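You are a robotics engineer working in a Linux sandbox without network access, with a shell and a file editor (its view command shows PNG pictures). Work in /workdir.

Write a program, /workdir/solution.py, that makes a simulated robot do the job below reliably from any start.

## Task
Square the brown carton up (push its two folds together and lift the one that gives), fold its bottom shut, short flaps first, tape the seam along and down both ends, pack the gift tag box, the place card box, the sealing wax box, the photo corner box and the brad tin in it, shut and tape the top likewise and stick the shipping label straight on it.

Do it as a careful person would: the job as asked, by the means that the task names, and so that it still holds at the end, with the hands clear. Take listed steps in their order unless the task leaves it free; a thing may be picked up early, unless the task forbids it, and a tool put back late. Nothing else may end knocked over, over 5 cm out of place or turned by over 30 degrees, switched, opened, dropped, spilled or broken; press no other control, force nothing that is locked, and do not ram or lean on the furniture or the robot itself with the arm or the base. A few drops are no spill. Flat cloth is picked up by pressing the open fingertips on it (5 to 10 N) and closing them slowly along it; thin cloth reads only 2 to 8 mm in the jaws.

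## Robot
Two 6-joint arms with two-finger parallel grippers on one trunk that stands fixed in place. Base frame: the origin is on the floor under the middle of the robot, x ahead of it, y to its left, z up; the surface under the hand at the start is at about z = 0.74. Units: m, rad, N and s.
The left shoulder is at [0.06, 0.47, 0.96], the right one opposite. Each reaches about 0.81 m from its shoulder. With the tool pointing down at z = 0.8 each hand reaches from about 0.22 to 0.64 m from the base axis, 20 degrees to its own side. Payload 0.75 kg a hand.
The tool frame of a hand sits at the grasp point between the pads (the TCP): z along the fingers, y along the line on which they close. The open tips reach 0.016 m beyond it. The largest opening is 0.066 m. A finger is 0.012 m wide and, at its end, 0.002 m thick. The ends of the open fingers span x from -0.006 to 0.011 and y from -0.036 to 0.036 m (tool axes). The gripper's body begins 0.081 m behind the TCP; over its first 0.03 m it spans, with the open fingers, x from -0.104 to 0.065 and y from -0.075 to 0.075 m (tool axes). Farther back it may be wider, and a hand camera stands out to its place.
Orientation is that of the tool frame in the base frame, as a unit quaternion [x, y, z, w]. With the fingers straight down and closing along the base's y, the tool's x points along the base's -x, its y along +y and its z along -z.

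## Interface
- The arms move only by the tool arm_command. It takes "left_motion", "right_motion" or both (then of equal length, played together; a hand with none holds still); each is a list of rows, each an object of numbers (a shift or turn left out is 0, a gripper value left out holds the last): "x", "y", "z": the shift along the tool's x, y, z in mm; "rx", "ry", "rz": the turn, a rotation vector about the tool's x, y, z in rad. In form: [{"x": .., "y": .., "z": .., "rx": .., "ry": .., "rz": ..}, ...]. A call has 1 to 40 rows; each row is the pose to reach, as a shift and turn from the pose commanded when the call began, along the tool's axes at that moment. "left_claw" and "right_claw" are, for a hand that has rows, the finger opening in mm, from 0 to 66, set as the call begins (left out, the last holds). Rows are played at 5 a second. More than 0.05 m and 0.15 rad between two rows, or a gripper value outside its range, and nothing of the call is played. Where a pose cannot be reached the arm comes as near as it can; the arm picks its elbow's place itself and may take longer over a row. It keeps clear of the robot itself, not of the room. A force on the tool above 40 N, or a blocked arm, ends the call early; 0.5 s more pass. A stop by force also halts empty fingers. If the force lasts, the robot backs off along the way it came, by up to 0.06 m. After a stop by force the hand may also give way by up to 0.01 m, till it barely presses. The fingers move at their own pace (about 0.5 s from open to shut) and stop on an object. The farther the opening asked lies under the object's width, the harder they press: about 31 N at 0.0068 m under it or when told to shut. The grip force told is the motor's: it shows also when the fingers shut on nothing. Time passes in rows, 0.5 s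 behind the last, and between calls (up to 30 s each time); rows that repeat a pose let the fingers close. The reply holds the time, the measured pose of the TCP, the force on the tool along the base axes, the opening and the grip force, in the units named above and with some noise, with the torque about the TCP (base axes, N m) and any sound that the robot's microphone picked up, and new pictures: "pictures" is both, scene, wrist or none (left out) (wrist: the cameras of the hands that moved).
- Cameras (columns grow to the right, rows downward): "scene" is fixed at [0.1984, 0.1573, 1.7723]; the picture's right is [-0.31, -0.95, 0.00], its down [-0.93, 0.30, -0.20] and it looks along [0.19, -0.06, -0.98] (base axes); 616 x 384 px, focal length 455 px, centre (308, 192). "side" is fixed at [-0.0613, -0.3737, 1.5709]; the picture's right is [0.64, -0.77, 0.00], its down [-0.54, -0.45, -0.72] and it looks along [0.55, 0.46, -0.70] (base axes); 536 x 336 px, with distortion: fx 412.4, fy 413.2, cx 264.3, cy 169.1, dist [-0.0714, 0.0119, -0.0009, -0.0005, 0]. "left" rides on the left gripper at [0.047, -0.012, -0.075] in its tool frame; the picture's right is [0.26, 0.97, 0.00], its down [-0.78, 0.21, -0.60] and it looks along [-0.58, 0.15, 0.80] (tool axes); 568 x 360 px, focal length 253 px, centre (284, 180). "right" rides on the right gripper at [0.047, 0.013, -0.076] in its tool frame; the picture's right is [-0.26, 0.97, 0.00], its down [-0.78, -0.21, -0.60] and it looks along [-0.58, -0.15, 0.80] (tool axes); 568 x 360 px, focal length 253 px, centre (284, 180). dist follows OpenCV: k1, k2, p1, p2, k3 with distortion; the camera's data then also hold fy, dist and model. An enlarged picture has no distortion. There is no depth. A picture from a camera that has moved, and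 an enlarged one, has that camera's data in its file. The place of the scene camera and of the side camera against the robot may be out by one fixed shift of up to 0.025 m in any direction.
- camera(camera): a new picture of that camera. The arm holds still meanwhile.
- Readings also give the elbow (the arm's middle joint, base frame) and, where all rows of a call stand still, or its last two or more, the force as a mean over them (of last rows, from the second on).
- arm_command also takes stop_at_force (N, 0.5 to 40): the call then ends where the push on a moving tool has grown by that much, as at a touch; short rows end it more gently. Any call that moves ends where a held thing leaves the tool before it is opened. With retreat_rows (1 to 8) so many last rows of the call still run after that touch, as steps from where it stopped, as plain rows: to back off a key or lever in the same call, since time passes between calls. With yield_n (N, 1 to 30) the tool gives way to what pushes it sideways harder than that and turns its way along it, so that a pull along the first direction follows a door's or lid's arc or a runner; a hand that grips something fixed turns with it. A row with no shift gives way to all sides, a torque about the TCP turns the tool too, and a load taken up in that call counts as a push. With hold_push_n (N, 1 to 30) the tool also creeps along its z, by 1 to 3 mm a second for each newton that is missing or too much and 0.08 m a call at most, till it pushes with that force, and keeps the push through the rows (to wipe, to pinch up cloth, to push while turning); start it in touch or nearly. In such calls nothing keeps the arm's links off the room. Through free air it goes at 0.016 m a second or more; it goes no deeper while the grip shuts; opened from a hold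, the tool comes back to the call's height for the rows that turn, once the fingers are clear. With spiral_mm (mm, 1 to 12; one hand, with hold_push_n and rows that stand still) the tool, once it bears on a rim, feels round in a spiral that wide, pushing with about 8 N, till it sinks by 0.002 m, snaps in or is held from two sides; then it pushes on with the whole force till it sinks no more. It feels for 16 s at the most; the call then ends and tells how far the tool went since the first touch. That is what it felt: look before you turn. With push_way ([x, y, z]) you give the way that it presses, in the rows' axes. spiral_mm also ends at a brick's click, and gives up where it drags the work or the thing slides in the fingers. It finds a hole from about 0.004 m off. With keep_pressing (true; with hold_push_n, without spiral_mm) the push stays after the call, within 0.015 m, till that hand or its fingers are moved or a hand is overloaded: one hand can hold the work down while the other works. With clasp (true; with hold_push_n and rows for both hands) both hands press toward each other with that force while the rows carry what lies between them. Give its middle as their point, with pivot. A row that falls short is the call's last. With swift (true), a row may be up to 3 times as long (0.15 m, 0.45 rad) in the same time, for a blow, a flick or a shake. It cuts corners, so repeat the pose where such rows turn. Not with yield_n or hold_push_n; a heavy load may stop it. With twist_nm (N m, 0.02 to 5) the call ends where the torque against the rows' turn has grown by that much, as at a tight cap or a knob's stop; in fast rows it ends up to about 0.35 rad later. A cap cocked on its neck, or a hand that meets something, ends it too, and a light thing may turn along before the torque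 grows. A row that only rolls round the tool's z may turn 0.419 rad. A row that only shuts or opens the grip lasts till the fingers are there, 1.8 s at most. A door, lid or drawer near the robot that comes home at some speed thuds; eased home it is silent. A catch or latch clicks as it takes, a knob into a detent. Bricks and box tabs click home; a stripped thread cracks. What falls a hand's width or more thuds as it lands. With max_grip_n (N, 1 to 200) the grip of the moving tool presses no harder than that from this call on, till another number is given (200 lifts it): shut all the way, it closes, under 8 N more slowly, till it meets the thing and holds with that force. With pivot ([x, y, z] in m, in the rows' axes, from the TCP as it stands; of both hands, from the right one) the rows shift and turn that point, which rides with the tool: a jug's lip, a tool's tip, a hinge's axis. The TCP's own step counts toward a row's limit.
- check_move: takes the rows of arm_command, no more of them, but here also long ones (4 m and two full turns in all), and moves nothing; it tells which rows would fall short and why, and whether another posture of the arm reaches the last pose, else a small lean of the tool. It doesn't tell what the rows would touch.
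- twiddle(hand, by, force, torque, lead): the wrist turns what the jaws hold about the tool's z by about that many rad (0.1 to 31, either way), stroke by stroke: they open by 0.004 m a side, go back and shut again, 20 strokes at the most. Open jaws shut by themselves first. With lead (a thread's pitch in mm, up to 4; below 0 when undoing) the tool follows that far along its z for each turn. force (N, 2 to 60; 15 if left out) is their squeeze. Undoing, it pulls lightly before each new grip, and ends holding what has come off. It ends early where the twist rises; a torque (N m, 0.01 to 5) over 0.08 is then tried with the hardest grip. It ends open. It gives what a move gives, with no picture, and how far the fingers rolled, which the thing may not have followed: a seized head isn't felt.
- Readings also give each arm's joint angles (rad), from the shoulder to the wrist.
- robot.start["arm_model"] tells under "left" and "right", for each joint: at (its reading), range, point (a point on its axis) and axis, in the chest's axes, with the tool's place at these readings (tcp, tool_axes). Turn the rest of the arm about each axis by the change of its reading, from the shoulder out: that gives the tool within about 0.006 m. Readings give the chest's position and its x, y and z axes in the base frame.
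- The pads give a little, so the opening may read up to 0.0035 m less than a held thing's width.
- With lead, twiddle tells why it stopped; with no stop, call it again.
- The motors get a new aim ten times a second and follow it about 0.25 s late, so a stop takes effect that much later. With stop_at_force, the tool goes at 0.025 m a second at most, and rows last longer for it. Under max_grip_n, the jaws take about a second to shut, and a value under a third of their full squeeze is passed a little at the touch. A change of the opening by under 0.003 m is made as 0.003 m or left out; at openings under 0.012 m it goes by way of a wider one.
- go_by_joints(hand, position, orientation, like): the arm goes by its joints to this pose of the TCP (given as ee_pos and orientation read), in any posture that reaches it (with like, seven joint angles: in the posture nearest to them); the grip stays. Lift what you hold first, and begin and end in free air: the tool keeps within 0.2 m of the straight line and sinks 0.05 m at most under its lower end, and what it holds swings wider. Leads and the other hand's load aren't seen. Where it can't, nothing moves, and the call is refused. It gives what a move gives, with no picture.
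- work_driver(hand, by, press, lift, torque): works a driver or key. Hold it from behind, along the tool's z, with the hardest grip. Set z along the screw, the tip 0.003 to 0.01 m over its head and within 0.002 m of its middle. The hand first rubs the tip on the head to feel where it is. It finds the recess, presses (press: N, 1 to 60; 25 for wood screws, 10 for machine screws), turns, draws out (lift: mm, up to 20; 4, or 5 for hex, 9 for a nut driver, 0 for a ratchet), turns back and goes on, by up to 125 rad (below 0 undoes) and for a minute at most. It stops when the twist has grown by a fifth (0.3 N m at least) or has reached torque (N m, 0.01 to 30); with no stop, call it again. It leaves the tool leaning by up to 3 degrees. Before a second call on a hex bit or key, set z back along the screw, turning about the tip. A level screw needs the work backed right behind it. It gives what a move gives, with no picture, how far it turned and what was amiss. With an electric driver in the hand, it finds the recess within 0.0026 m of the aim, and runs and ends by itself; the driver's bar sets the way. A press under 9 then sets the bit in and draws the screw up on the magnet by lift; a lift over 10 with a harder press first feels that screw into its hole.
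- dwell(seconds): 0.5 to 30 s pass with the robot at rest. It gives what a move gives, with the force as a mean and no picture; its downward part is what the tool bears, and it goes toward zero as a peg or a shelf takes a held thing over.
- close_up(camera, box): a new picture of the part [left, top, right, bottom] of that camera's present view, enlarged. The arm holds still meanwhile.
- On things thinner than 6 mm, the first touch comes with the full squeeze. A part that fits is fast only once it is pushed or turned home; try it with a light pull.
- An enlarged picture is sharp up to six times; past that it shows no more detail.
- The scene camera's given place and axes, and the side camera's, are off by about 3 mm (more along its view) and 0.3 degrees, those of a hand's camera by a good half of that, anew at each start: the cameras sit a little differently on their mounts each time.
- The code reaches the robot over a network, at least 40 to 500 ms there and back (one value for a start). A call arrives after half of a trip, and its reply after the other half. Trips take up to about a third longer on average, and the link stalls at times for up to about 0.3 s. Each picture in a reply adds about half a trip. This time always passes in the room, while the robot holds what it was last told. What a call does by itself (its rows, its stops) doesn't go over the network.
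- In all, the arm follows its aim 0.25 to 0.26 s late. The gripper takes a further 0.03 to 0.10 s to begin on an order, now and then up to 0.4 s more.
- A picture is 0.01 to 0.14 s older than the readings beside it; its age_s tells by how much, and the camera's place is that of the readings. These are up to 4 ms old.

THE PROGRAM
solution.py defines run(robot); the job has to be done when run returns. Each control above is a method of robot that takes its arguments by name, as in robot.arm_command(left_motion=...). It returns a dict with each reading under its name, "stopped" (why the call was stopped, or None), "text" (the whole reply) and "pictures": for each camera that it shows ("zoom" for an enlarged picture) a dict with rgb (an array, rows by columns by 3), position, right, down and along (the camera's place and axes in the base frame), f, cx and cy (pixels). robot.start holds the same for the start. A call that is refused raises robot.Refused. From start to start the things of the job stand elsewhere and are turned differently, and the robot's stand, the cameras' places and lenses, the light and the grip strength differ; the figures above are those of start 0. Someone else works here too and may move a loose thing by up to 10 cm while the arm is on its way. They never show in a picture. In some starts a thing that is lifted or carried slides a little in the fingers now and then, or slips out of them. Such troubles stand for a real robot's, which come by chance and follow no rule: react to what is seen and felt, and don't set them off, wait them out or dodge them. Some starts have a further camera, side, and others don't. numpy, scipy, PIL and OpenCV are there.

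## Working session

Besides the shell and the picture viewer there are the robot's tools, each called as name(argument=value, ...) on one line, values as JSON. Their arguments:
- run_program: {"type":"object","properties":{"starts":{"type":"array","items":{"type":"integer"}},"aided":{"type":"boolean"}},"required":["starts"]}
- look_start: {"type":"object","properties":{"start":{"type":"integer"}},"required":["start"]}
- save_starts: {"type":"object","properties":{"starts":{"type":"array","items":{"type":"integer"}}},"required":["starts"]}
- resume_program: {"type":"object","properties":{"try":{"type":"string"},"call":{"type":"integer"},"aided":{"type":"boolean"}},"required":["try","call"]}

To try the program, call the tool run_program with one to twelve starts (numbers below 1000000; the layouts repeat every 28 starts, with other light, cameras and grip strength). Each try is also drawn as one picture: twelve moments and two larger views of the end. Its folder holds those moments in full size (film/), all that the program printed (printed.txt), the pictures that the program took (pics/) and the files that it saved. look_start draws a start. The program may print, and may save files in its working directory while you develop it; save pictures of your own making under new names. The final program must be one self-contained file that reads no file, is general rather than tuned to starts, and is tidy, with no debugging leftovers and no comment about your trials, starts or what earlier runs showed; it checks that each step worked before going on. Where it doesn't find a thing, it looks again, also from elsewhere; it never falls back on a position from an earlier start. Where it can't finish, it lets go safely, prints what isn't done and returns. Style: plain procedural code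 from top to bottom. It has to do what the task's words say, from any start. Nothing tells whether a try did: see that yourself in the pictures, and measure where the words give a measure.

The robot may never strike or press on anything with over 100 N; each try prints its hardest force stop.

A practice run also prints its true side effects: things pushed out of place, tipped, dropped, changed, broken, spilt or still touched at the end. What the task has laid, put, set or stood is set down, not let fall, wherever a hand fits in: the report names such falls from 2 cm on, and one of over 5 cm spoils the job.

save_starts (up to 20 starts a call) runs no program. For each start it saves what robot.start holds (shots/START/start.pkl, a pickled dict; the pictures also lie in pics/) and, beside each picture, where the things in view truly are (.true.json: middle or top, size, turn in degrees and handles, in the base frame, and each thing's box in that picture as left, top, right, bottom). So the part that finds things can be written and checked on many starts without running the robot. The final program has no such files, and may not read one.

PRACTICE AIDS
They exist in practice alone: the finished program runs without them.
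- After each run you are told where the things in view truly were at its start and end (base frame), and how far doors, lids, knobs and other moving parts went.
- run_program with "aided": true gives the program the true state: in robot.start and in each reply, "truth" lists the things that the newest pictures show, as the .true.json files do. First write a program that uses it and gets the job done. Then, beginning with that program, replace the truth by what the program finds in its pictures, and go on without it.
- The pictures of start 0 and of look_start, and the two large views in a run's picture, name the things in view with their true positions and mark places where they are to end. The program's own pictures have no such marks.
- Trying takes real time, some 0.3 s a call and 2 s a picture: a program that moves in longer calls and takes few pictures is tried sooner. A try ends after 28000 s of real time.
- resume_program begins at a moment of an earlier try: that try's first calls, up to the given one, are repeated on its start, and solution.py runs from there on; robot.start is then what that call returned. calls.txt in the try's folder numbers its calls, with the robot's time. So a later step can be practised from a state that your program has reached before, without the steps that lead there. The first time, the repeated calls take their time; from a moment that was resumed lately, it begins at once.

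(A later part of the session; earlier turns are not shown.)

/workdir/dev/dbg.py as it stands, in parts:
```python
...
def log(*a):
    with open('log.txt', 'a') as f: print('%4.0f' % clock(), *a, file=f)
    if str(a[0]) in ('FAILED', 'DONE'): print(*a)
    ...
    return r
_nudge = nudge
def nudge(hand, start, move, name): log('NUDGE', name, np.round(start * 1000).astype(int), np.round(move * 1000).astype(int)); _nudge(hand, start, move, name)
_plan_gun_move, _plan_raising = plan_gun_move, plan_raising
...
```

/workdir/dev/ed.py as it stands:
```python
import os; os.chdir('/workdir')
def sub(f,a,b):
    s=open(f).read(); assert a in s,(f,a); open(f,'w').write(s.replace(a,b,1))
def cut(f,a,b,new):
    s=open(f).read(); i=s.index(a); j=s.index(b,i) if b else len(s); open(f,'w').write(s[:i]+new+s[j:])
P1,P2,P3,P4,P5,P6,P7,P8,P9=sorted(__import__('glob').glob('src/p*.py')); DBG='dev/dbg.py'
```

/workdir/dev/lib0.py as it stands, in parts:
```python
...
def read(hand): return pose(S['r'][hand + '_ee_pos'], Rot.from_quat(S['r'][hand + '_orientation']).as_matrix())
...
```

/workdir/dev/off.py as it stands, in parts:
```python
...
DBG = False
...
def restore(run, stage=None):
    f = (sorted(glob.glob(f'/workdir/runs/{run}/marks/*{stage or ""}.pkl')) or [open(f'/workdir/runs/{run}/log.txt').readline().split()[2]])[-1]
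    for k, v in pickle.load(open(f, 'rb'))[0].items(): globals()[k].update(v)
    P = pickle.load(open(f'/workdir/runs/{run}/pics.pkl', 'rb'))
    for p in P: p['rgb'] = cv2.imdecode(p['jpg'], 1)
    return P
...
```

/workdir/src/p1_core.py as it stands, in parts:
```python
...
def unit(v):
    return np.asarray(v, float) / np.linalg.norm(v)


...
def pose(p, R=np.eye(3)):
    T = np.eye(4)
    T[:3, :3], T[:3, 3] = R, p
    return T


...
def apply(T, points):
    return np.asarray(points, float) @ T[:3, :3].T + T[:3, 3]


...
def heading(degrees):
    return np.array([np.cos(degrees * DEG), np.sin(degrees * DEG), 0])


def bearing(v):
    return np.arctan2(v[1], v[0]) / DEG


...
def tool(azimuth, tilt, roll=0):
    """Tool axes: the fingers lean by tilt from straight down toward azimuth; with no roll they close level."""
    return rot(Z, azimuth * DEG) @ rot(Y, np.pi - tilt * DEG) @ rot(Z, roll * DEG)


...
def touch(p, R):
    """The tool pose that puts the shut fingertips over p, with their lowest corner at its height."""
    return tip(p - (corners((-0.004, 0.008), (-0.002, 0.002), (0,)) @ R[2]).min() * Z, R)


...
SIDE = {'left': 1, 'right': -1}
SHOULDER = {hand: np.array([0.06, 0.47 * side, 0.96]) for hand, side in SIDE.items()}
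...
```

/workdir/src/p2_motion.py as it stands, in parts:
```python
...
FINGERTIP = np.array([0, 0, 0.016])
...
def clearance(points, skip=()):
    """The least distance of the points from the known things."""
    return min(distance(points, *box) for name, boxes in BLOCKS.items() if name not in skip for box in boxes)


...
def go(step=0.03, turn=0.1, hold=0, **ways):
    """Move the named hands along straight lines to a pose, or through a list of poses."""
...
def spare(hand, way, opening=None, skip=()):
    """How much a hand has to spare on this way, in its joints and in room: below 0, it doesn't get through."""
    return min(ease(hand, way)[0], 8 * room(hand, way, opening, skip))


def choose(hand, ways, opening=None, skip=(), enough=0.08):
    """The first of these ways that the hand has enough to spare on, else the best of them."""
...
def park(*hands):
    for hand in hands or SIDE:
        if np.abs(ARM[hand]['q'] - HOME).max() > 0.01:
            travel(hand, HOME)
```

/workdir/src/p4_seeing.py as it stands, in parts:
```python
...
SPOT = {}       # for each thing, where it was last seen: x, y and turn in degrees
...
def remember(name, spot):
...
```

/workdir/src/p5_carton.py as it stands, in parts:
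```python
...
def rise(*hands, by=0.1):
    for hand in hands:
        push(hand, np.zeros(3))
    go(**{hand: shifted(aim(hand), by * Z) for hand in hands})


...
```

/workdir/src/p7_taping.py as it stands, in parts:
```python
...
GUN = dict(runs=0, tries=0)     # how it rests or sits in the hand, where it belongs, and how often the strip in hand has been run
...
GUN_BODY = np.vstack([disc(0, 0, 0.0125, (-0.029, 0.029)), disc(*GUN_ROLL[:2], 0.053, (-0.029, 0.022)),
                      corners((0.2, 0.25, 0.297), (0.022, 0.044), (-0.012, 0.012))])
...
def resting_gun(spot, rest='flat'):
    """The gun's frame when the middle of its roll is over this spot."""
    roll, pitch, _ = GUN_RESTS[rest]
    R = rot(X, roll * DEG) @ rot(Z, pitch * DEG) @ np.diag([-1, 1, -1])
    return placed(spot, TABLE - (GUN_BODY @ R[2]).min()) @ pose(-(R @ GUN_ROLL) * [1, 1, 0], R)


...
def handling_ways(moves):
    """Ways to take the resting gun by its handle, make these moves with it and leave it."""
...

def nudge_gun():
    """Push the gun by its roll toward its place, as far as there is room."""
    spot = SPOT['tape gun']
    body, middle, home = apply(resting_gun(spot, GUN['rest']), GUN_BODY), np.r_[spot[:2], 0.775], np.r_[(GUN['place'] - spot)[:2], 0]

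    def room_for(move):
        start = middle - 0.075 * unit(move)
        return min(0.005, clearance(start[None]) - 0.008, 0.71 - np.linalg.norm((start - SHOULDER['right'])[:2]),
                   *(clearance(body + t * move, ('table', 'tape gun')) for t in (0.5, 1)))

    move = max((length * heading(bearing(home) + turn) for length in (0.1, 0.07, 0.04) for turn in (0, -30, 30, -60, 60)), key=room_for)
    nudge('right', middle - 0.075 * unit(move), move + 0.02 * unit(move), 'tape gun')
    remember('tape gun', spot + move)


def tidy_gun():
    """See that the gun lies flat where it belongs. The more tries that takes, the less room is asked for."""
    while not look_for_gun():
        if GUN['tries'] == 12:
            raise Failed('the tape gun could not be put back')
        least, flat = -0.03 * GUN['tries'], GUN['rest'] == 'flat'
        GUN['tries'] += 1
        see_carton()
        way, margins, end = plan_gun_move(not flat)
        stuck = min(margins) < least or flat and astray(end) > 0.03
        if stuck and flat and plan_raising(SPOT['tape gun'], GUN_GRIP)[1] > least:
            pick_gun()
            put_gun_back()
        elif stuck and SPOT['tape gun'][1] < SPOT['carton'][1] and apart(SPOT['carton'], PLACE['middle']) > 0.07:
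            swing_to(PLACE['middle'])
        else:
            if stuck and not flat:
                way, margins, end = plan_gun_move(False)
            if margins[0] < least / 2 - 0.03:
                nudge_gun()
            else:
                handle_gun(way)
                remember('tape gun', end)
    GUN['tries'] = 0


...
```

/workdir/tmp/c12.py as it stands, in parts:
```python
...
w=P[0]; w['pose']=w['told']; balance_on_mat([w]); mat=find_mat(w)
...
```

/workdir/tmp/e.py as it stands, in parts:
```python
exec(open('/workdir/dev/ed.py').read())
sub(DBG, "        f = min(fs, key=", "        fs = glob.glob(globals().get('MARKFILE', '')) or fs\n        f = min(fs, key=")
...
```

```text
truly, at the start (base frame, m): brown carton middle [0.494, 0.116, 0.742], turned -87.0 degrees; gift tag box middle [0.609, 0.429, 0.759], turned -90.0 degrees; brown carton inside top [0.452, 0.114, 0.818], turned -87.0 degrees; place card box middle [0.615, 0.34, 0.76], turned -84.0 degrees; sealing wax box middle [0.474, 0.421, 0.757], turned -84.0 degrees; photo corner box middle [0.505, 0.333, 0.758], turned -90.0 degrees; brad tin middle [0.425, 0.328, 0.756], turned -87.0 degrees; shipping label middle [0.566, -0.38, 0.815], turned -105.0 degrees; brown carton back bottom flap middle [0.415, -0.038, 0.751], turned to 0.0 degrees (shut 90.0, open 0.0); brown carton front bottom flap middle [0.408, 0.112, 0.742], turned to 0.0 degrees (shut 90.0, open 0.0); brown carton left bottom flap middle [0.41, 0.147, 0.748], turned to 0.0 degrees (shut 90.0, open 0.0); brown carton back wall middle [0.501, -0.034, 0.751], turned to 178.0 degrees (shut 90.0, open 0.0); brown carton left wall middle [0.493, 0.151, 0.748], turned to 2.0 degrees (shut 90.0, open 0.0); brown carton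 back top flap middle [0.587, -0.03, 0.751], turned to 0.0 degrees (shut 90.0, open 0.0); blue tape gun middle [0.506, -0.221, 0.769], turned 3.0 degrees; brown carton front top flap middle [0.581, 0.12, 0.742], turned to 0.0 degrees (shut 90.0, open 0.0)
truly, at the end (base frame, m): gift tag box middle [0.363, 0.049, 0.76], turned 160.0 degrees; brown carton inside top [0.39, 0.059, 0.748], turned -21.0 degrees; place card box middle [0.387, 0.05, 0.787], turned 162.0 degrees; sealing wax box middle [0.413, 0.032, 0.758], turned 160.0 degrees; photo corner box middle [0.399, 0.075, 0.815], turned 159.0 degrees; brad tin middle [0.382, 0.024, 0.813], turned 165.0 degrees; shipping label middle [0.386, 0.045, 0.84], turned -111.0 degrees
truly, parts that move: brown carton back bottom flap turns from 90 (shut) to 0 (open) degrees: 0 at the start, -1.5 to 90.7 on the way, 90 at the end; brown carton front bottom flap turns from 90 (shut) to 0 (open) degrees: 0 at the start, -1.4 to 90.5 on the way, 90 at the end; brown carton left bottom flap turns from 90 (shut) to 0 (open) degrees: 0 at the start, 0 to 160.3 on the way, 89.7 at the end; brown carton back wall turns from 90 (shut) to 0 (open) degrees: 178 at the start, 56.5 to 178 on the way, 92.6 at the end; brown carton left wall turns from 90 (shut) to 0 (open) degrees: 2 at the start, 2 to 123.5 on the way, 87.4 at the end; brown carton back top flap turns from 90 (shut) to 0 (open) degrees: 0 at the start, -1.4 to 90.4 on the way, 90.4 at the end; brown carton front top flap turns from 90 (shut) to 0 (open) degrees: 0 at the start, -0.4 to 90.4 on the way, 90.3 at the end; brown carton left top flap turns from 90 (shut) to 0 (open) degrees: 0 at the start, 0 to 159.4 on the way, 90.9 at the end
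DONE []

start 179: the program ran to its end; ended at 1515 s after 859 calls; force stops 0; side effects: none; picture: runs/173_start179/film.png
truly, at the start (base frame, m): brown carton middle [0.43, 0.09, 0.742], turned -90.0 degrees; gift tag box middle [0.304, 0.262, 0.759], turned 87.0 degrees; brown carton inside top [0.388, 0.09, 0.818], turned -90.0 degrees; place card box middle [0.304, 0.352, 0.76], turned 93.0 degrees; sealing wax box middle [0.439, 0.262, 0.757], turned 93.0 degrees; photo corner box middle [0.414, 0.352, 0.758], turned 87.0 degrees; brad tin middle [0.494, 0.352, 0.756], turned 90.0 degrees; shipping label middle [0.369, -0.461, 0.815], turned -60.0 degrees; brown carton back bottom flap middle [0.344, -0.06, 0.751], turned to 0.0 degrees (shut 90.0, open 0.0); brown carton front bottom flap middle [0.344, 0.09, 0.742], turned to 0.0 degrees (shut 90.0, open 0.0); brown carton left bottom flap middle [0.348, 0.125, 0.748], turned to 0.0 degrees (shut 90.0, open 0.0); brown carton back wall middle [0.43, -0.06, 0.751], turned to 178.0 degrees (shut 90.0, open 0.0); brown carton left wall middle [0.43, 0.125, 0.748], turned to 2.0 degrees (shut 90.0, open 0.0); order tray middle [0.389, 0.307, 0.745], turned 90.0 degrees; brown carton back top flap middle [0.517, -0.06, 0.751], turned to 0.0 degrees (shut 90.0, open 0.0); brown carton front top flap middle [0.517, 0.09, 0.742], turned to 0.0 degrees (shut 90.0, open 0.0)
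truly, at the end (base frame, m): gift tag box middle [0.343, -0.014, 0.76], turned -18.0 degrees; brown carton inside top [0.367, -0.006, 0.748], turned -21.0 degrees; place card box middle [0.366, -0.012, 0.787], turned -19.0 degrees; sealing wax box middle [0.391, -0.03, 0.758], turned -19.0 degrees; photo corner box middle [0.378, 0.009, 0.815], turned -18.0 degrees; brad tin middle [0.362, -0.047, 0.812], turned -18.0 degrees; shipping label middle [0.361, -0.02, 0.84], turned -110.0 degrees; label feeder middle [0.391, -0.448, 0.777], turned -60.0 degrees
truly, parts that move: brown carton back bottom flap turns from 90 (shut) to 0 (open) degrees: 0 at the start, -1.5 to 90.6 on the way, 90 at the end; brown carton front bottom flap turns from 90 (shut) to 0 (open) degrees: 0 at the start, -1.4 to 90.5 on the way, 90 at the end; brown carton left bottom flap turns from 90 (shut) to 0 (open) degrees: 0 at the start, 0 to 164.6 on the way, 89.7 at the end; brown carton back wall turns from 90 (shut) to 0 (open) degrees: 178 at the start, 53.9 to 178 on the way, 92.6 at the end; brown carton left wall turns from 90 (shut) to 0 (open) degrees: 2 at the start, 2 to 126.1 on the way, 87.4 at the end; brown carton back top flap turns from 90 (shut) to 0 (open) degrees: 0 at the start, -0.8 to 90.4 on the way, 90.4 at the end; brown carton front top flap turns from 90 (shut) to 0 (open) degrees: 0 at the start, 0 to 90.5 on the way, 90.4 at the end; brown carton left top flap turns from 90 (shut) to 0 (open) degrees: 0 at the start, 0 to 172 on the way, 96.5 at the end
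DONE []

start 187: the program ran to its end; ended at 1576 s after 933 calls; force stops 0; side effects: none; picture: runs/173_start187/film.png
truly, at the start (base frame, m): brown carton middle [0.495, -0.027, 0.742], turned -82.0 degrees; gift tag box middle [0.62, 0.29, 0.759], turned -93.0 degrees; brown carton inside top [0.453, -0.033, 0.818], turned -82.0 degrees; place card box middle [0.62, 0.2, 0.76], turned -87.0 degrees; sealing wax box middle [0.485, 0.29, 0.757], turned -87.0 degrees; photo corner box middle [0.51, 0.2, 0.758], turned -93.0 degrees; brad tin middle [0.43, 0.2, 0.756], turned -90.0 degrees; shipping label middle [0.486, -0.547, 0.815], turned -97.0 degrees; order tray middle [0.535, 0.245, 0.745], turned -90.0 degrees; brown carton left bottom flap middle [0.408, -0.004, 0.748], turned to 0.0 degrees (shut 90.0, open 0.0); brown carton left wall middle [0.49, 0.008, 0.748], turned to 2.0 degrees (shut 90.0, open 0.0); brown carton back bottom flap middle [0.43, -0.187, 0.751], turned to 0.0 degrees (shut 90.0, open 0.0); brown carton front bottom flap middle [0.409, -0.039, 0.742], turned to 0.0 degrees (shut 90.0, open 0.0); brown carton left top flap middle [0.571, 0.02, 0.748], turned to 0.0 degrees (shut 90.0, open 0.0); brown carton back wall middle [0.516, -0.175, 0.751], turned to 178.0 degrees (shut 90.0, open 0.0); brown carton front top flap middle [0.58, -0.015, 0.742], turned to 0.0 degrees (shut 90.0, open 0.0)
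truly, at the end (base frame, m): brown carton middle [0.417, 0.077, 0.79], turned -20.0 degrees; gift tag box middle [0.366, -0.001, 0.76], turned 161.0 degrees; brown carton inside top [0.39, 0.005, 0.748], turned -20.0 degrees; place card box middle [0.388, -0.002, 0.787], turned 162.0 degrees; sealing wax box middle [0.416, -0.016, 0.758], turned 162.0 degrees; photo corner box middle [0.399, 0.019, 0.815], turned 161.0 degrees; brad tin middle [0.383, -0.032, 0.813], turned -149.0 degrees; shipping label middle [0.388, -0.012, 0.84], turned -111.0 degrees; label feeder middle [0.512, -0.55, 0.777], turned -97.0 degrees
truly, parts that move: brown carton left bottom flap turns from 90 (shut) to 0 (open) degrees: 0 at the start, 0 to 164.3 on the way, 89.7 at the end; brown carton left wall turns from 90 (shut) to 0 (open) degrees: 2 at the start, 2 to 124.3 on the way, 87.4 at the end; brown carton back bottom flap turns from 90 (shut) to 0 (open) degrees: 0 at the start, -1.5 to 90.6 on the way, 90 at the end; brown carton front bottom flap turns from 90 (shut) to 0 (open) degrees: 0 at the start, -1.4 to 90.5 on the way, 90 at the end; brown carton left top flap turns from 90 (shut) to 0 (open) degrees: 0 at the start, 0 to 165 on the way, 96.3 at the end; brown carton back wall turns from 90 (shut) to 0 (open) degrees: 178 at the start, 55.7 to 178 on the way, 92.6 at the end; brown carton front top flap turns from 90 (shut) to 0 (open) degrees: 0 at the start, -1.7 to 90.5 on the way, 90.5 at the end; brown carton back top flap turns from 90 (shut) to 0 (open) degrees: 0 at the start, -0.3 to 90.5 on the way, 90.4 at the end
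DONE []

start 192: the program ran to its end; ended at 1163 s after 731 calls; force stops 0; side effects: none; picture: runs/173_start192/film.png
truly, at the start (base frame, m): brown carton middle [0.464, 0.114, 0.742], turned -91.0 degrees; gift tag box middle [0.565, 0.387, 0.759], turned -93.0 degrees; brown carton inside top [0.422, 0.115, 0.818], turned -91.0 degrees; place card box middle [0.564, 0.297, 0.76], turned -87.0 degrees; sealing wax box middle [0.43, 0.388, 0.757], turned -87.0 degrees; photo corner box middle [0.454, 0.298, 0.758], turned -93.0 degrees; brad tin middle [0.374, 0.298, 0.756], turned -90.0 degrees; shipping label middle [0.437, -0.438, 0.815], turned -72.0 degrees; order tray middle [0.48, 0.343, 0.745], turned -90.0 degrees; brown carton back bottom flap middle [0.375, -0.035, 0.751], turned to 0.0 degrees (shut 90.0, open 0.0); brown carton back wall middle [0.462, -0.036, 0.751], turned to 178.0 degrees (shut 90.0, open 0.0); brown carton front bottom flap middle [0.378, 0.115, 0.742], turned to 0.0 degrees (shut 90.0, open 0.0); brown carton left wall middle [0.465, 0.149, 0.748], turned to 2.0 degrees (shut 90.0, open 0.0); brown carton left bottom flap middle [0.382, 0.15, 0.748], turned to 0.0 degrees (shut 90.0, open 0.0); brown carton back top flap middle [0.548, -0.037, 0.751], turned to 0.0 degrees (shut 90.0, open 0.0); brown carton left top flap middle [0.547, 0.148, 0.748], turned to 0.0 degrees (shut 90.0, open 0.0)
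truly, at the end (base frame, m): brown carton middle [0.432, 0.101, 0.79], turned -88.0 degrees; gift tag box middle [0.342, 0.119, 0.76], turned 95.0 degrees; brown carton inside top [0.355, 0.098, 0.748], turned -88.0 degrees; place card box middle [0.351, 0.098, 0.787], turned 95.0 degrees; sealing wax box middle [0.346, 0.066, 0.758], turned 94.0 degrees; photo corner box middle [0.376, 0.095, 0.815], turned 93.0 degrees; brad tin middle [0.324, 0.087, 0.812], turned 93.0 degrees; shipping label middle [0.437, -0.438, 0.815], turned -72.0 degrees; label feeder middle [0.462, -0.43, 0.777], turned -72.0 degrees
truly, parts that move: brown carton back bottom flap turns from 90 (shut) to 0 (open) degrees: 0 at the start, -1.5 to 90.5 on the way, 90 at the end; brown carton back wall turns from 90 (shut) to 0 (open) degrees: 178 at the start, 55.3 to 178 on the way, 92.6 at the end; brown carton front bottom flap turns from 90 (shut) to 0 (open) degrees: 0 at the start, -1.4 to 90.4 on the way, 90 at the end; brown carton left wall turns from 90 (shut) to 0 (open) degrees: 2 at the start, 2 to 124.7 on the way, 87.4 at the end; brown carton left bottom flap turns from 90 (shut) to 0 (open) degrees: 0 at the start, 0 to 157.2 on the way, 89.7 at the end; brown carton back top flap turns from 90 (shut) to 0 (open) degrees: 0 at the start, -0.9 to 90.4 on the way, 90.1 at the end; brown carton left top flap turns from 90 (shut) to 0 (open) degrees: 0 at the start, 0 to 163.1 on the way, 94.7 at the end; brown carton front top flap turns from 90 (shut) to 0 (open) degrees: 0 at the start, -0.2 to 90.5 on the way, 90.4 at the end
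FAILED lay_strip3 lay_strip Failed the tape gun has left the hand ['lay_strip:2198', 'put_gun_back:1973', 'see_grip:2663', 'see_grip:1858']
FAILED lay_strip3 tidy_gun Failed there is no room for a hand beside the tape gun ['tidy_gun:2089', 'nudge_gun:2066', 'nudge:2672', 'nudge:1270']
FAILED lay_strip3 tidy_gun Failed there is no room for a hand beside the tape gun ['tidy_gun:2089', 'nudge_gun:2066', 'nudge:2672', 'nudge:1270']
FAILED lay_strip3 tidy_gun Failed there is no room for a hand beside the tape gun ['tidy_gun:2089', 'nudge_gun:2066', 'nudge:2672', 'nudge:1270']
FAILED lay_strip4 lay_strip Failed there is no room for a hand beside the tape gun ['lay_strip:2194', 'tidy_gun:2089', 'nudge_gun:2066', 'nudge:2672', 'nudge:1270']
FAILED lay_strip4 lay_strip Failed there is no room for a hand beside the tape gun ['lay_strip:2194', 'tidy_gun:2089', 'nudge_gun:2066', 'nudge:2672', 'nudge:1270']
FAILED lay_strip4 lay_strip Failed there is no room for a hand beside the tape gun ['lay_strip:2194', 'tidy_gun:2089', 'nudge_gun:2066', 'nudge:2672', 'nudge:1270']
FAILED lay_strip4 lay_strip Failed there is no room for a hand beside the tape gun ['lay_strip:2194', 'tidy_gun:2089', 'nudge_gun:2066', 'nudge:2672', 'nudge:1270']
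FAILED lay_strip4 lay_strip Failed there is no room for a hand beside the tape gun ['lay_strip:2194', 'tidy_gun:2089', 'nudge_gun:2066', 'nudge:2672', 'nudge:1270']
FAILED lay_strip4 lay_strip Failed there is no room for a hand beside the tape gun ['lay_strip:2194', 'tidy_gun:2089', 'nudge_gun:2066', 'nudge:2672', 'nudge:1270']

start 196: the program ran to its end; ended at 1266 s after 821 calls; force stops 0; side effects: none; picture: runs/173_start196/film.png
truly, at the start (base frame, m): brown carton middle [0.39, 0.1, 0.742], turned -76.0 degrees; gift tag box middle [0.537, 0.411, 0.759], turned -97.0 degrees; brown carton inside top [0.349, 0.089, 0.818], turned -76.0 degrees; place card box middle [0.531, 0.321, 0.76], turned -91.0 degrees; sealing wax box middle [0.402, 0.42, 0.757], turned -91.0 degrees; photo corner box middle [0.421, 0.329, 0.758], turned -97.0 degrees; brad tin middle [0.341, 0.334, 0.756], turned -94.0 degrees; shipping label middle [0.472, -0.36, 0.815], turned -111.0 degrees; brown carton back bottom flap middle [0.344, -0.067, 0.751], turned to 0.0 degrees (shut 90.0, open 0.0); brown carton back wall middle [0.427, -0.046, 0.751], turned to 178.0 degrees (shut 90.0, open 0.0); brown carton front bottom flap middle [0.306, 0.078, 0.742], turned to 0.0 degrees (shut 90.0, open 0.0); brown carton left bottom flap middle [0.301, 0.113, 0.748], turned to 0.0 degrees (shut 90.0, open 0.0); brown carton back top flap middle [0.511, -0.024, 0.751], turned to 0.0 degrees (shut 90.0, open 0.0); brown carton left wall middle [0.381, 0.134, 0.748], turned to 2.0 degrees (shut 90.0, open 0.0); brown carton front top flap middle [0.474, 0.121, 0.742], turned to 0.0 degrees (shut 90.0, open 0.0); brown carton left top flap middle [0.461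, 0.154, 0.748], turned to 0.0 degrees (shut 90.0, open 0.0)
truly, at the end (base frame, m): gift tag box middle [0.331, 0.062, 0.76], turned 160.0 degrees; brown carton inside top [0.359, 0.071, 0.748], turned -21.0 degrees; place card box middle [0.357, 0.067, 0.787], turned 161.0 degrees; sealing wax box middle [0.383, 0.045, 0.758], turned 161.0 degrees; photo corner box middle [0.368, 0.087, 0.815], turned 161.0 degrees; brad tin middle [0.352, 0.034, 0.812], turned 157.0 degrees; shipping label middle [0.352, 0.054, 0.84], turned -113.0 degrees
truly, parts that move: brown carton back bottom flap turns from 90 (shut) to 0 (open) degrees: 0 at the start, -1.4 to 90.6 on the way, 90 at the end; brown carton back wall turns from 90 (shut) to 0 (open) degrees: 178 at the start, 55.4 to 178 on the way, 92.6 at the end; brown carton front bottom flap turns from 90 (shut) to 0 (open) degrees: 0 at the start, -1.3 to 90.6 on the way, 90 at the end; brown carton left bottom flap turns from 90 (shut) to 0 (open) degrees: 0 at the start, 0 to 161.3 on the way, 89.7 at the end; brown carton back top flap turns from 90 (shut) to 0 (open) degrees: 0 at the start, -1.4 to 90.4 on the way, 90.4 at the end; brown carton left wall turns from 90 (shut) to 0 (open) degrees: 2 at the start, 2 to 124.6 on the way, 87.4 at the end; brown carton front top flap turns from 90 (shut) to 0 (open) degrees: 0 at the start, -0.6 to 90.4 on the way, 90.3 at the end; brown carton left top flap turns from 90 (shut) to 0 (open) degrees: 0 at the start, 0 to 160.7 on the way, 90.8 at the end
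DONE []
```

```bash
cd /workdir && awk '/MARK lay_strip3/{f=1} f' runs/173_start192/log.txt | cut -c1-190 | head -90; ./sm 173 150 | grep -v start192 | head -50
```

```text
 902 MARK lay_strip3 call 562 real 651
 902 tape gun scene 132 [ 516 -228] 1.8 m0.95
 902 tape gun scene 133 [ 515 -229] 1.8 m0.97
 902 carton 134 upright [399  39] 130.4 [91 49 90 45 90] m0.87 d [ 0 -1] 
 910 tape gun right 135 [ 518 -232] 0.2 m0.96
 922 grip 136 F23 seat [ 1.7 -0.   4.1  3.1] w21.8 roller [-274  189  -16]
 928 grip 138 F23 seat [1.6 0.  4.  1.1] w21.8 roller [-217   94  172]
 934 carton 140 upright [398  41] 130.2 [92 44 90 44 90] m0.81 d [-1  2] 
 946 grip 141 F23 seat [2.1 0.  4.2 0.5] w21.8 roller [-152   -3   -5]
 953 heard: rip
 957 heard: rip
 962 grip 143 F23 seat [ 1.5 -0.   4.7  1.6] w21.8 roller [-111    1   36]
 966 heard: rip
 974 heard: rip, rip
 978 heard: rip, snap
 978 grip 145 F23 seat [ 1.2 -0.   4.   1.4] w21.8 roller [-66   2  61]
 991 grip 147 F22 seat [5.3 0.  3.1 5.3] w21.8 roller [-135  175  187]
 995 STOP go_by_joints stopped (right hand): the held thing left the tool; the commanded pose is n l [ 264  702 1014] F[0 2 0] r [ 418 -219 1042] F[ 2 -1 -5]
 995 heard: thud
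 996 FAILED lay_strip3 lay_strip Failed the tape gun has left the hand ['lay_strip:2198', 'put_gun_back:1973', 'see_grip:2663', 'see_grip:1858']
1001 carton 149 upright [399  40] 130.4 [91 90 90 90 90] m0.95 d [ 1 -2] 
1001 taped scene 150 [1. 1.]
1005 taped right 151 [1. 1.]
1007 tape gun scene 152 [ 576 -348] 6.5 m0.14
1007 tape gun scene 153 [ 586 -367] -1.5 m0.16
1007 carton 154 upright [399  40] 130.4 [91 90 90 90 90] m0.95 d [1 0] 
1007 fit_gun [155] ('flat', 1476, [622, -126, -167]) ('face down', 414, [623, -127, -145])
1007 fit_gun [156] ('flat', 6346, [621, -126, -167]) ('face down', 1916, [622, -126, -146])
1020 fit_gun [156, 157] ('flat', 5744, [621, -126, -167]) ('face down', 1023, [621, -126, -146])
1027 carton 158 upright [399  40] 130.4 [91 90 90 90 90] m0.95 d [0 0] 
1027 SLIDE flat  [-0.58  0.62  1.34] [ 621 -126 -167] [ 517 -228    1]
1027 SLIDE raising -1.00 [ 621 -126 -167]
1037 carton 159 upright [399  40] 130.4 [91 90 90 90 90] m0.95 d [0 0] 
1046 carton 160 upright [391 100] 88.5 [93 90 90 90 90] m0.98 d [-9 -3] 
1053 tape gun scene 161 [ 620 -125] -167.6 m0.93
1053 tape gun scene 162 [ 620 -125] -167.6 m0.96
1053 carton 163 upright [391 101] 88.5 [93 90 90 84 90] m0.98 d [0 0] 
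1053 SLIDE flat  [-0.57  0.6   1.34] [ 620 -125 -168] [ 517 -228    1]
1053 SLIDE raising -1.00 [ 620 -125 -168]
1053 NUDGE tape gun [ 692 -144  775] [-116   31    0]
1053 FAILED lay_strip3 tidy_gun Failed there is no room for a hand beside the tape gun ['tidy_gun:2089', 'nudge_gun:2066', 'nudge:2672', 'nudge:1270']
1053 tape gun scene 164 [ 621 -125] -167.6 m0.93
1053 tape gun scene 165 [ 620 -125] -167.6 m0.96
1053 carton 166 upright [391 100] 88.5 [93 90 90 90 90] m0.98 d [0 0] 
1053 SLIDE flat  [-0.57  0.6   1.34] [ 620 -125 -168] [ 517 -228    1]
1053 SLIDE raising -1.00 [ 620 -125 -168]
1053 NUDGE tape gun [ 692 -144  775] [-116   31    0]
1053 FAILED lay_strip3 tidy_gun Failed there is no room for a hand beside the tape gun ['tidy_gun:2089', 'nudge_gun:2066', 'nudge:2672', 'nudge:1270']
1053 tape gun scene 167 [ 621 -125] -167.6 m0.94
1053 tape gun scene 168 [ 620 -125] -167.6 m0.96
1053 carton 169 upright [391 100] 88.5 [93 90 90 90 90] m0.98 d [0 0] 
1053 SLIDE flat  [-0.57  0.6   1.34] [ 620 -125 -168] [ 517 -228    1]
1053 SLIDE raising -1.00 [ 620 -125 -168]
1053 NUDGE tape gun [ 692 -144  775] [-116   31    0]
1053 FAILED lay_strip3 tidy_gun Failed there is no room for a hand beside the tape gun ['tidy_gun:2089', 'nudge_gun:2066', 'nudge:2672', 'nudge:1270']
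1053 MARK turn_round2 call 666 real 811
1071 carton 170 upright [391 100] 88.5 [93 90 90 90 90] m0.98 d [0 0] 
1081 carton 171 upright [376  76] 36.5 [92 90 90 90 90] m0.88 d [ 9 -7] 
1087 carton 172 upright [375  76] 36.2 [93 90 90 90 90] m0.88 d [-1  0] 
1096 carton 173 upright [379  66] -45.8 [91 90 90 90 90] m0.90 d [ 9 -5] 
1104 carton 174 upright [379  66] -45.8 [91 90 90 90 90] m0.90 d [0 0] 
1113 carton 175 upright [403  45] -52.1 [92 90 90 90 90] m0.96 d [2 4] 
1119 MARK lay_strip4 call 697 real 845
1119 tape gun scene 176 [ 621 -125] -167.6 m0.93
1119 tape gun scene 177 [ 620 -125] -167.6 m0.95
1119 carton 178 upright [403  45] 127.9 [92 90 90 90 90] m0.96 d [0 0] 
1119 SLIDE flat  [-0.57  0.6   1.34] [ 620 -125 -168] [ 517 -228    1]
1119 SLIDE raising -1.00 [ 620 -125 -168]
1129 carton 179 upright [403  45] 127.9 [92 90 90 90 90] m0.95 d [ 0 -1] 
1139 carton 180 upright [357  98] 92.0 [92 90 90 90 90] m0.86 d [-46  -5] 
1139 carton 181 upright [357  98] 92.5 [92 90 90 90 90] m0.86 d [-1  0] 
1146 tape gun scene 182 [ 621 -125] -167.6 m0.94
1146 tape gun scene 183 [ 620 -125] -167.6 m0.96
1146 carton 184 upright [357  97] 92.0 [92 90 90 90 90] m0.86 d [ 0 -1] 
1146 SLIDE flat  [-0.57  0.6   1.34] [ 620 -125 -168] [ 517 -228    1]
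1146 SLIDE raising -1.00 [ 620 -125 -168]
1146 NUDGE tape gun [ 692 -144  775] [-116   31    0]
1146 FAILED lay_strip4 lay_strip Failed there is no room for a hand beside the tape gun ['lay_strip:2194', 'tidy_gun:2089', 'nudge_gun:2066', 'nudge:2672', 'nudge:1270']
1146 tape gun scene 185 [ 621 -125] -167.6 m0.94
1146 tape gun scene 186 [ 620 -125] -167.6 m0.96
1146 carton 187 upright [357  97] 92.2 [92 90 90 90 90] m0.86 d [0 0] 
1146 SLIDE flat  [-0.57  0.6   1.34] [ 620 -125 -168] [ 517 -228    1]
1146 SLIDE raising -1.00 [ 620 -125 -168]
1146 NUDGE tape gun [ 692 -144  775] [-116   31    0]
1146 FAILED lay_strip4 lay_strip Failed there is no room for a hand beside the tape gun ['lay_strip:2194', 'tidy_gun:2089', 'nudge_gun:2066', 'nudge:2672', 'nudge:1270']
1146 tape gun scene 188 [ 621 -125] -167.6 m0.94
1146 tape gun scene 189 [ 620 -125] -167.6 m0.96
1146 carton 190 upright [357  97] 92.2 [92 90 90 90 90] m0.86 d [0 0] 
1146 SLIDE flat  [-0.57  0.6   1.34] [ 620 -125 -168] [ 517 -228    1]
1146 SLIDE raising -1.00 [ 620 -125 -168]
173_start169 0 63 39 97 132 68 131 101 176 94 137 85 130 134 0 -> end
   lay_strip3@549: 1067 grip 144 F33 seat [10.1  0.   7.4  1.1] w21.8 roller [-102  125  182]
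   lay_strip3@549: 1072 grip 146 F33 seat [13.5 -0.  16.2  2.6] w21.6 roller [-317  158  -24]
   lay_strip3@549: 1078 grip 148 F32 seat [14.4  0.  16.3  2.9] w21.6 roller [-325  164  -14]
   end@847: 1456 DONE []
173_start170 0 59 38 103 132 66 133 102 167 98 125 65 126 136 0 -> end
   end@842: 1418 DONE []
173_start171 0 71 40 97 231 63 126 100 162 94 124 67 125 134 0 -> end
   lay_strip@157: 297 STOP in row 1 (right hand): the held thing left the tool -2 -2] r [ 438 -196  936] F[-1  0  0]
   lay_strip@157: 300 FAILED lay_strip lay_strip Failed the tape gun has left the hand ['lay_strip:2196', 'pick_gun:1954', 'check_grip:1865', 'see_grip:2663', 'see_grip
   lay_strip3@607: 1150 grip 162 F33 seat [12.9  0.  19.   3.9] w21.5 roller [-185  191  -21]
   end@894: 1500 DONE []
173_start172 0 65 36 114 122 45 122 91 170 88 122 64 120 151 0 -> end
   end@861: 1373 DONE []
173_start173 0 55 38 94 122 47 124 94 192 120 120 65 120 126 0 -> end
   end@861: 1381 DONE []
173_start174 0 61 40 100 129 58 130 100 153 89 129 62 127 150 0 -> end
   end@837: 1394 DONE []
173_start175 0 56 40 94 130 65 130 101 196 86 127 82 149 142 0 -> end
   lay_strip4@683: 1190 STOP in row 1 (right hand): the force on the tool passed its limit at 40 l [ 262  700 1013] F[-2 -3 -4] r [ 388 -294  743] F[4 1 6]
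   lay_strip4@683: 1191 FAILED lay_strip4 lay_strip Failed in row 1 (right hand): the force on the tool passed its limit at 40 N (t ['lay_strip:2196', 'pick_gun:1939', '
   end@881: 1466 DONE []
173_start178 0 54 39 90 121 124 123 114 156 80 115 76 118 139 0 -> end
   end@864: 1413 DONE []
173_start179 0 65 40 109 140 48 136 101 186 101 134 88 133 162 0 -> end
   end@857: 1513 DONE []
173_start187 0 57 40 117 127 149 129 139 208 90 124 63 127 137 0 -> end
   end@931: 1574 DONE []
   lay_strip@151: 319 grip 46 F23 seat [ 2.2 -0.  16.6 -0.1] w21.8 roller [-110    4   36]
   lay_strip@151: 335 grip 48 F23 seat [ 0.7  0.  16.2 -0.2] w21.8 roller [-66   3  63]
   lay_strip@151: 348 grip 50 F23 seat [ 2.7 -0.  16.5  2.2] w21.8 roller [-89 148 100]
   lay_strip3@562: 995 STOP go_by_joints (right hand): the held thing left the tool014] F[0 2 0] r [ 418 -219 1042] F[ 2 -1 -5]
   lay_strip3@562: 995 heard: thud
   lay_strip3@562: 996 FAILED lay_strip3 lay_strip Failed the tape gun has left the hand ['lay_strip:2198', 'put_gun_back:1973', 'see_grip:2663', 'see_grip:1858']
   lay_strip3@562: 1053 FAILED lay_strip3 tidy_gun Failed there is no room for a hand beside the tape gun ['tidy_gun:2089', 'nudge_gun:2066', 'nudge:2672', 'nudge:1270']
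   lay_strip3@562: 1053 FAILED lay_strip3 tidy_gun Failed there is no room for a hand beside the tape gun ['tidy_gun:2089', 'nudge_gun:2066', 'nudge:2672', 'nudge:1270']
   lay_strip3@562: 1053 FAILED lay_strip3 tidy_gun Failed there is no room for a hand beside the tape gun ['tidy_gun:2089', 'nudge_gun:2066', 'nudge:2672', 'nudge:1270']
   lay_strip4@697: 1146 FAILED lay_strip4 lay_strip Failed there is no room for a hand beside the tape gun ['lay_strip:2194', 'tidy_gun:2089', 'nudge_gun:2066', 'nudge:2
   ...
173_start196 0 58 37 89 118 59 115 90 136 87 115 63 115 121 0 -> end
   end@817: 1265 DONE []
```

```bash
cd /workdir && cp -r src src_bak_173 && cat > tmp/e1.py <<'EOF'
exec(open('/workdir/dev/ed.py').read())
cut(P7, 'def nudge_gun():', 'def tidy_gun():', '''def drag_gun():
    """Press shut fingertips on the gun's roll and draw it toward its place, to where the handle can be taken."""
    spot, skip = SPOT['tape gun'], ('table', 'tape gun')
    body, home = apply(resting_gun(spot, GUN['rest']), GUN_BODY), np.r_[(GUN['place'] - spot)[:2], 0]

    def worth(move):
        free = min(clearance(body + t * move, skip) for t in (0.4, 0.7, 1)) - min(0, clearance(body, skip))
        handling = max(spare('right', way, 0.05, skip) for way in handling_ways([pose(move)]))
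        return min(0.1, 8 * free) + 0.3 * min(0.1, handling) - np.linalg.norm(home - move)

    move = max((length * heading(bearing(home) + turn) for length in (0.13, 0.09, 0.05) for turn in range(-90, 91, 30)), key=worth)
    start = np.r_[spot[:2], body[32:64, 2].max() - 0.003] - 0.015 * unit(move)
    hand = min(SIDE, key=lambda hand: np.linalg.norm(start - SHOULDER[hand]) + 0.03 * SIDE[hand])
    points = [start + 0.08 * Z, start + 0.018 * Z, start, start + move]
    way = choose(hand, [[touch(p, tool(bearing(start - SHOULDER[hand]) + turn, tilt)) for p in points]
                        for tilt in (20, 35, 50, 62) for turn in (0, -30, 30)], 0, skip)
    approach(hand, way, 0)
    press(hand, way[2], 12)
    go(0.008, **{hand: way[3]})
    rise(hand, by=0.08)
    remember('tape gun', spot + move)
    park(hand)


''')
sub(P7, 'nudge_gun()', 'drag_gun()')
sub(P7, '''    points = [start + 0.08 * Z, start + 0.018 * Z, start, start + move]
''', '''    points = [start + 0.08 * Z, start, start + move]
''')
sub(P7, '''    press(hand, way[2], 12)
    go(0.008, **{hand: way[3]})
''', '''    press(hand, way[1], 12)
    go(0.008, **{hand: way[2]})
''')
sub(DBG, '_nudge = nudge\n', '''_drag_gun = drag_gun
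def drag_gun():
    a = SPOT['tape gun']; _drag_gun(); log('DRAG', GUN['rest'], np.round(a * [1000, 1000, 1]).astype(int), np.round(SPOT['tape gun'] * [1000, 1000, 1]).astype(int))
_nudge = nudge
''')
EOF
python3 tmp/e1.py && grep -n "nudge(" src/*.py && sed -n '/^def remember/,/^def /p' src/p4_seeing.py && cat src/p9_run.py && cat > tmp/t1.py <<'EOF'
exec(open('/workdir/dev/off.py').read())
restore('173_start192','turn_round2')
def approach(h,w,o): print(h, spare(h,w,0,('table','tape gun')), [np.round(apply(T,FINGERTIP),3) for T in w], np.degrees(np.arccos(-w[0][2,2])))
press=go=rise=park=lambda *a,**k:None
t=time.time(); drag_gun(); print(SPOT['tape gun'], time.time()-t)
EOF
python3 tmp/t1.py; ./mc 173_start192
```

```text
src/p5_carton.py:41:def nudge(hand, start, move, name):
src/p8_packing.py:140:    nudge('left', middle - (b + 0.015) * toward, 0.05 * toward, name)
def remember(name, spot):
    SPOT[name] = np.array(spot, float)
    if name == 'tape gun':
        BLOCKS[name] = [part_of(spot, 0, 0, 0.052, 0.022, 0.802, turn) for turn in (0, 45, 90, 135)] + [
            part_of(spot, 0.075, -0.043, 0.045, 0.03, 0.798), part_of(spot, -0.126, -0.027, 0.066, 0.012, 0.784)]
    elif name == 'label':
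        BLOCKS['feeder'] = [part_of(spot, 0.026, 0, 0.062, 0.062, LABEL_HEIGHT)]
    elif name == 'tray':
        BLOCKS[name] = [part_of(spot, 0, 0, 0.145, 0.1, 0.752)]
    else:
        BLOCKS[name] = [bounding(spot, apply(placed(spot), shape_of(name)[0][0][1]))]


def look_down(spot):


# ------------------------------------------------------------------ the job

STEPS = [(calibrate, 'calibrating'), (look_round, 'finding the things'), (square_up, 'squaring the carton up'),
         (stand_on_top, 'standing it on its top'), (fold_shut, 'folding its bottom shut'), (lay_strip, 'taping its bottom from one end'),
         (turn_round, 'turning it round'), (lay_strip, 'taping its bottom from the other end'), (stand_upright, 'standing it upright'),
         (pack, 'packing it'), (fold_shut, 'folding its top shut'), (lay_strip, 'taping its top from one end'),
         (turn_round, 'turning it round'), (lay_strip, 'taping its top from the other end'), (stick_label, 'sticking the label on'),
         (tidy_gun, 'putting the tape gun back')]


def get_clear(hand, by):
    """Raise a hand: straight up where the arm can, else by its shoulder."""
    try:
        rise(hand, by=by)
    except Failed:
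        hop(hand, ARM[hand]['q'] - [0, 2 * by, 0, 0, 0, 0])


def let_go():
    """After a mishap: stop pressing, put down what the hands hold, and take them away."""
    for hand in SIDE:
        push(hand, np.zeros(3))
        halted(hand)
    for hand in 'right', 'left':
        if len(ARM[hand]['held']) and hand == 'left':
            get_clear(hand, max(0.02, OVER_FLAPS + 0.07 - aim(hand)[2, 3]))
            put_thing_down()
        elif len(ARM[hand]['held']):
            get_clear(hand, 0.06)
            if 'pinch' not in STATE:
                put_gun_back()
        elif gap(aim(hand), forward(hand, HOME))[0] > 0.05:
            if width(hand) > ARM[hand]['opening'] + 0.004:
                jaws(**{hand: min(width(hand) + 0.02, 0.066)})
            get_clear(hand, np.clip(1 - aim(hand)[2, 3], 0.02, 0.14))
        park(hand)


def attempt(step):
    """Do a step. Gives the reason if it fails."""
    try:
        step()
    except Exception as why:
        return str(why) or type(why).__name__


def run(robot):
    begin(robot)
    for number, (step, _) in enumerate(STEPS):
        for _ in range(6):
            trouble = attempt(step)
            if not trouble:
                break
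            for _ in range(3):
                if not attempt(let_go):
                    break
        else:
            print(f'Stopped, as {trouble}. Not done: ' + ', '.join(name for _, name in STEPS[number:]) + '.')
            break
    for doubt in STATE['doubts']:
        print(f'Perhaps not done: {doubt}.')
right 0.12276395399580045 [array([ 0.631, -0.114,  0.88 ]), array([ 0.631, -0.114,  0.8  ]), array([ 0.539, -0.206,  0.8  ])] 35.00000000000003
[   0.528    -0.2167 -167.5625] 0.20473480224609375
look_round:43 square_up:43 stand_on_top:82 fold_shut:101 lay_strip:150 turn_round:230 lay_strip2:252 stand_upright:330 pack:377 fold_shut2:514 lay_strip3:561 turn_round2:657 lay_strip4:697
```

```bash
cd /workdir && cat > tmp/e1.py <<'EOF'
exec(open('/workdir/dev/ed.py').read())
sub(P7, "handling = max(spare('right', way, 0.05, skip) for way in handling_ways([pose(move)]))", "handling = max((spare('right', way, 0.05, skip) for way in handling_ways([pose(move)])), default=0)")
EOF
python3 tmp/e1.py && ./mk 2
```

```text
(no output)
```

resume_program(try="173_start192", call=697)

```text
start 192: the program ran to its end; ended at 1492 s after 240 calls; force stops 0; side effects: none; picture: runs/174_start192/film.png
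truly, at the start (base frame, m): brown carton middle [0.464, 0.114, 0.742], turned -91.0 degrees; gift tag box middle [0.565, 0.387, 0.759], turned -93.0 degrees; brown carton inside top [0.422, 0.115, 0.818], turned -91.0 degrees; place card box middle [0.564, 0.297, 0.76], turned -87.0 degrees; sealing wax box middle [0.43, 0.388, 0.757], turned -87.0 degrees; photo corner box middle [0.454, 0.298, 0.758], turned -93.0 degrees; brad tin middle [0.374, 0.298, 0.756], turned -90.0 degrees; shipping label middle [0.437, -0.438, 0.815], turned -72.0 degrees; order tray middle [0.48, 0.343, 0.745], turned -90.0 degrees; brown carton back bottom flap middle [0.375, -0.035, 0.751], turned to 0.0 degrees (shut 90.0, open 0.0); brown carton back wall middle [0.462, -0.036, 0.751], turned to 178.0 degrees (shut 90.0, open 0.0); brown carton front bottom flap middle [0.378, 0.115, 0.742], turned to 0.0 degrees (shut 90.0, open 0.0); brown carton left wall middle [0.465, 0.149, 0.748], turned to 2.0 degrees (shut 90.0, open 0.0); brown carton left bottom flap middle [0.382, 0.15, 0.748], turned to 0.0 degrees (shut 90.0, open 0.0); brown carton back top flap middle [0.548, -0.037, 0.751], turned to 0.0 degrees (shut 90.0, open 0.0); brown carton left top flap middle [0.547, 0.148, 0.748], turned to 0.0 degrees (shut 90.0, open 0.0)
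truly, at the end (base frame, m): brown carton middle [0.399, 0.128, 0.79], turned -20.0 degrees; gift tag box middle [0.349, 0.051, 0.76], turned 163.0 degrees; brown carton inside top [0.373, 0.056, 0.748], turned -20.0 degrees; place card box middle [0.371, 0.052, 0.787], turned 163.0 degrees; sealing wax box middle [0.4, 0.035, 0.758], turned 162.0 degrees; photo corner box middle [0.385, 0.074, 0.814], turned 161.0 degrees; brad tin middle [0.372, 0.022, 0.812], turned 161.0 degrees; shipping label middle [0.367, 0.043, 0.84], turned -109.0 degrees; label feeder middle [0.462, -0.43, 0.777], turned -72.0 degrees
truly, parts that move: brown carton back bottom flap turns from 90 (shut) to 0 (open) degrees: 0 at the start, -1.5 to 90.5 on the way, 90 at the end; brown carton back wall turns from 90 (shut) to 0 (open) degrees: 178 at the start, 55.3 to 178 on the way, 92.6 at the end; brown carton front bottom flap turns from 90 (shut) to 0 (open) degrees: 0 at the start, -1.5 to 90.4 on the way, 90 at the end; brown carton left wall turns from 90 (shut) to 0 (open) degrees: 2 at the start, 2 to 124.7 on the way, 87.4 at the end; brown carton left bottom flap turns from 90 (shut) to 0 (open) degrees: 0 at the start, 0 to 157.2 on the way, 89.7 at the end; brown carton back top flap turns from 90 (shut) to 0 (open) degrees: 0 at the start, -0.9 to 90.4 on the way, 90.3 at the end; brown carton left top flap turns from 90 (shut) to 0 (open) degrees: 0 at the start, 0 to 163.1 on the way, 94.4 at the end; brown carton front top flap turns from 90 (shut) to 0 (open) degrees: 0 at the start, -0.2 to 90.5 on the way, 90.4 at the end
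DONE []
```

```bash
cd /workdir && head -40 runs/174_start192/log.txt | cut -c1-150; grep -n "push \[ *-\?0. *-\?0. *-12" runs/174_start192/moves.txt | head -3
```

```text
1119 resumed /workdir/runs/173_start192/marks/01119.0_lay_strip4.pkl 1119.0
1119 MARK lay_strip4 call 697 real 572
1119 tape gun scene 0 [ 621 -125] -167.6 m0.93
1119 tape gun scene 1 [ 620 -125] -167.6 m0.95
1119 carton 2 upright [403  45] 127.9 [92 90 90 90 90] m0.96 d [0 0] 
1119 SLIDE flat  [-0.57  0.6   1.34] [ 620 -125 -168] [ 517 -228    1]
1119 SLIDE raising -1.00 [ 620 -125 -168]
1130 carton 3 upright [403  45] 127.9 [92 90 90 90 90] m0.95 d [ 0 -1] 
1140 carton 4 upright [354  97] 92.8 [92 90 90 90 90] m0.85 d [-49  -6] 
1140 carton 5 upright [354  97] 92.2 [92 90 90 90 90] m0.86 d [1 0] 
1147 tape gun scene 6 [ 621 -125] -167.6 m0.94
1147 tape gun scene 7 [ 620 -125] -167.6 m0.96
1147 carton 8 upright [353  97] 92.0 [92 90 90 90 90] m0.86 d [-1  0] 
1147 SLIDE flat  [-0.57  0.6   1.34] [ 620 -125 -168] [ 517 -228    1]
1147 SLIDE raising -1.00 [ 620 -125 -168]
1166 DRAG flat [ 620 -125 -168] [ 528 -217 -168]
1166 tape gun scene 9 [ 525 -216] -167.1 m0.95
1166 tape gun scene 10 [ 525 -216] -167.1 m0.97
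1166 carton 11 upright [353  97] 92.5 [92 90 90 90 90] m0.86 d [0 0] 
1166 SLIDE flat  [0.17 0.05 1.3 ] [ 525 -216 -167] [ 510 -211  -66]
1166 SLIDE raising -1.00 [ 525 -216 -167]
1193 tape gun scene 12 [ 507 -209] -67.1 m0.93
1193 tape gun scene 13 [ 507 -209] -67.1 m0.94
1193 carton 14 upright [353  97] 92.5 [92 90 90 90 90] m0.86 d [0 0] 
1193 SLIDE flat  [0.24 0.24 1.34] [ 507 -209  -67] [ 517 -228    1]
1218 tape gun scene 15 [ 515 -230] 1.0 m0.94
1218 tape gun scene 16 [ 515 -228] 1.5 m0.98
1218 carton 17 upright [353  97] 92.5 [92 90 90 90 90] m0.86 d [0 0] 
1226 carton 18 upright [353  97] 92.5 [92 90 90 90 90] m0.86 d [0 0] 
1236 carton 19 upright [395  38] 126.9 [92 90 90 90 90] m0.94 d [-7 -4] 
1249 tape gun right 20 [ 518 -231] 0.2 m0.96
1261 grip 21 F23 seat [ 3.4 -0.   2.   1.7] w21.8 roller [-281  159  -13]
1267 grip 23 F23 seat [2.4 0.  2.7 1.1] w21.8 roller [-225   75  173]
1272 carton 25 upright [394  39] 127.4 [93 90 90 90 90] m0.89 d [-1  1] 
1284 grip 26 F23 seat [ 2.8  0.   3.4 -0.2] w21.8 roller [-152    0   -4]
1290 heard: rip
1294 heard: rip
1300 grip 28 F23 seat [ 1.8 -0.   3.1  1.7] w21.8 roller [-111   -1   37]
1304 heard: rip, rip
1312 heard: rip, rip
12:1158.4 721 r [ 631 -114  800] err [0.5 0.5 2.6] push [ -0.  -0. -12.] F [11.  9. 33.] w0.0
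13:1162.4 722 r [ 539 -206  800] err [-0.1  5.8  3.4] push [ -0.  -0. -12.] F [13. 12. 20.] w0.0
44:1278.3 784 l [391  43 843] err [2.6 1.3 2.8] push [ -0.  -0. -12.] F [ 2. -0. 28.] w65.5
```

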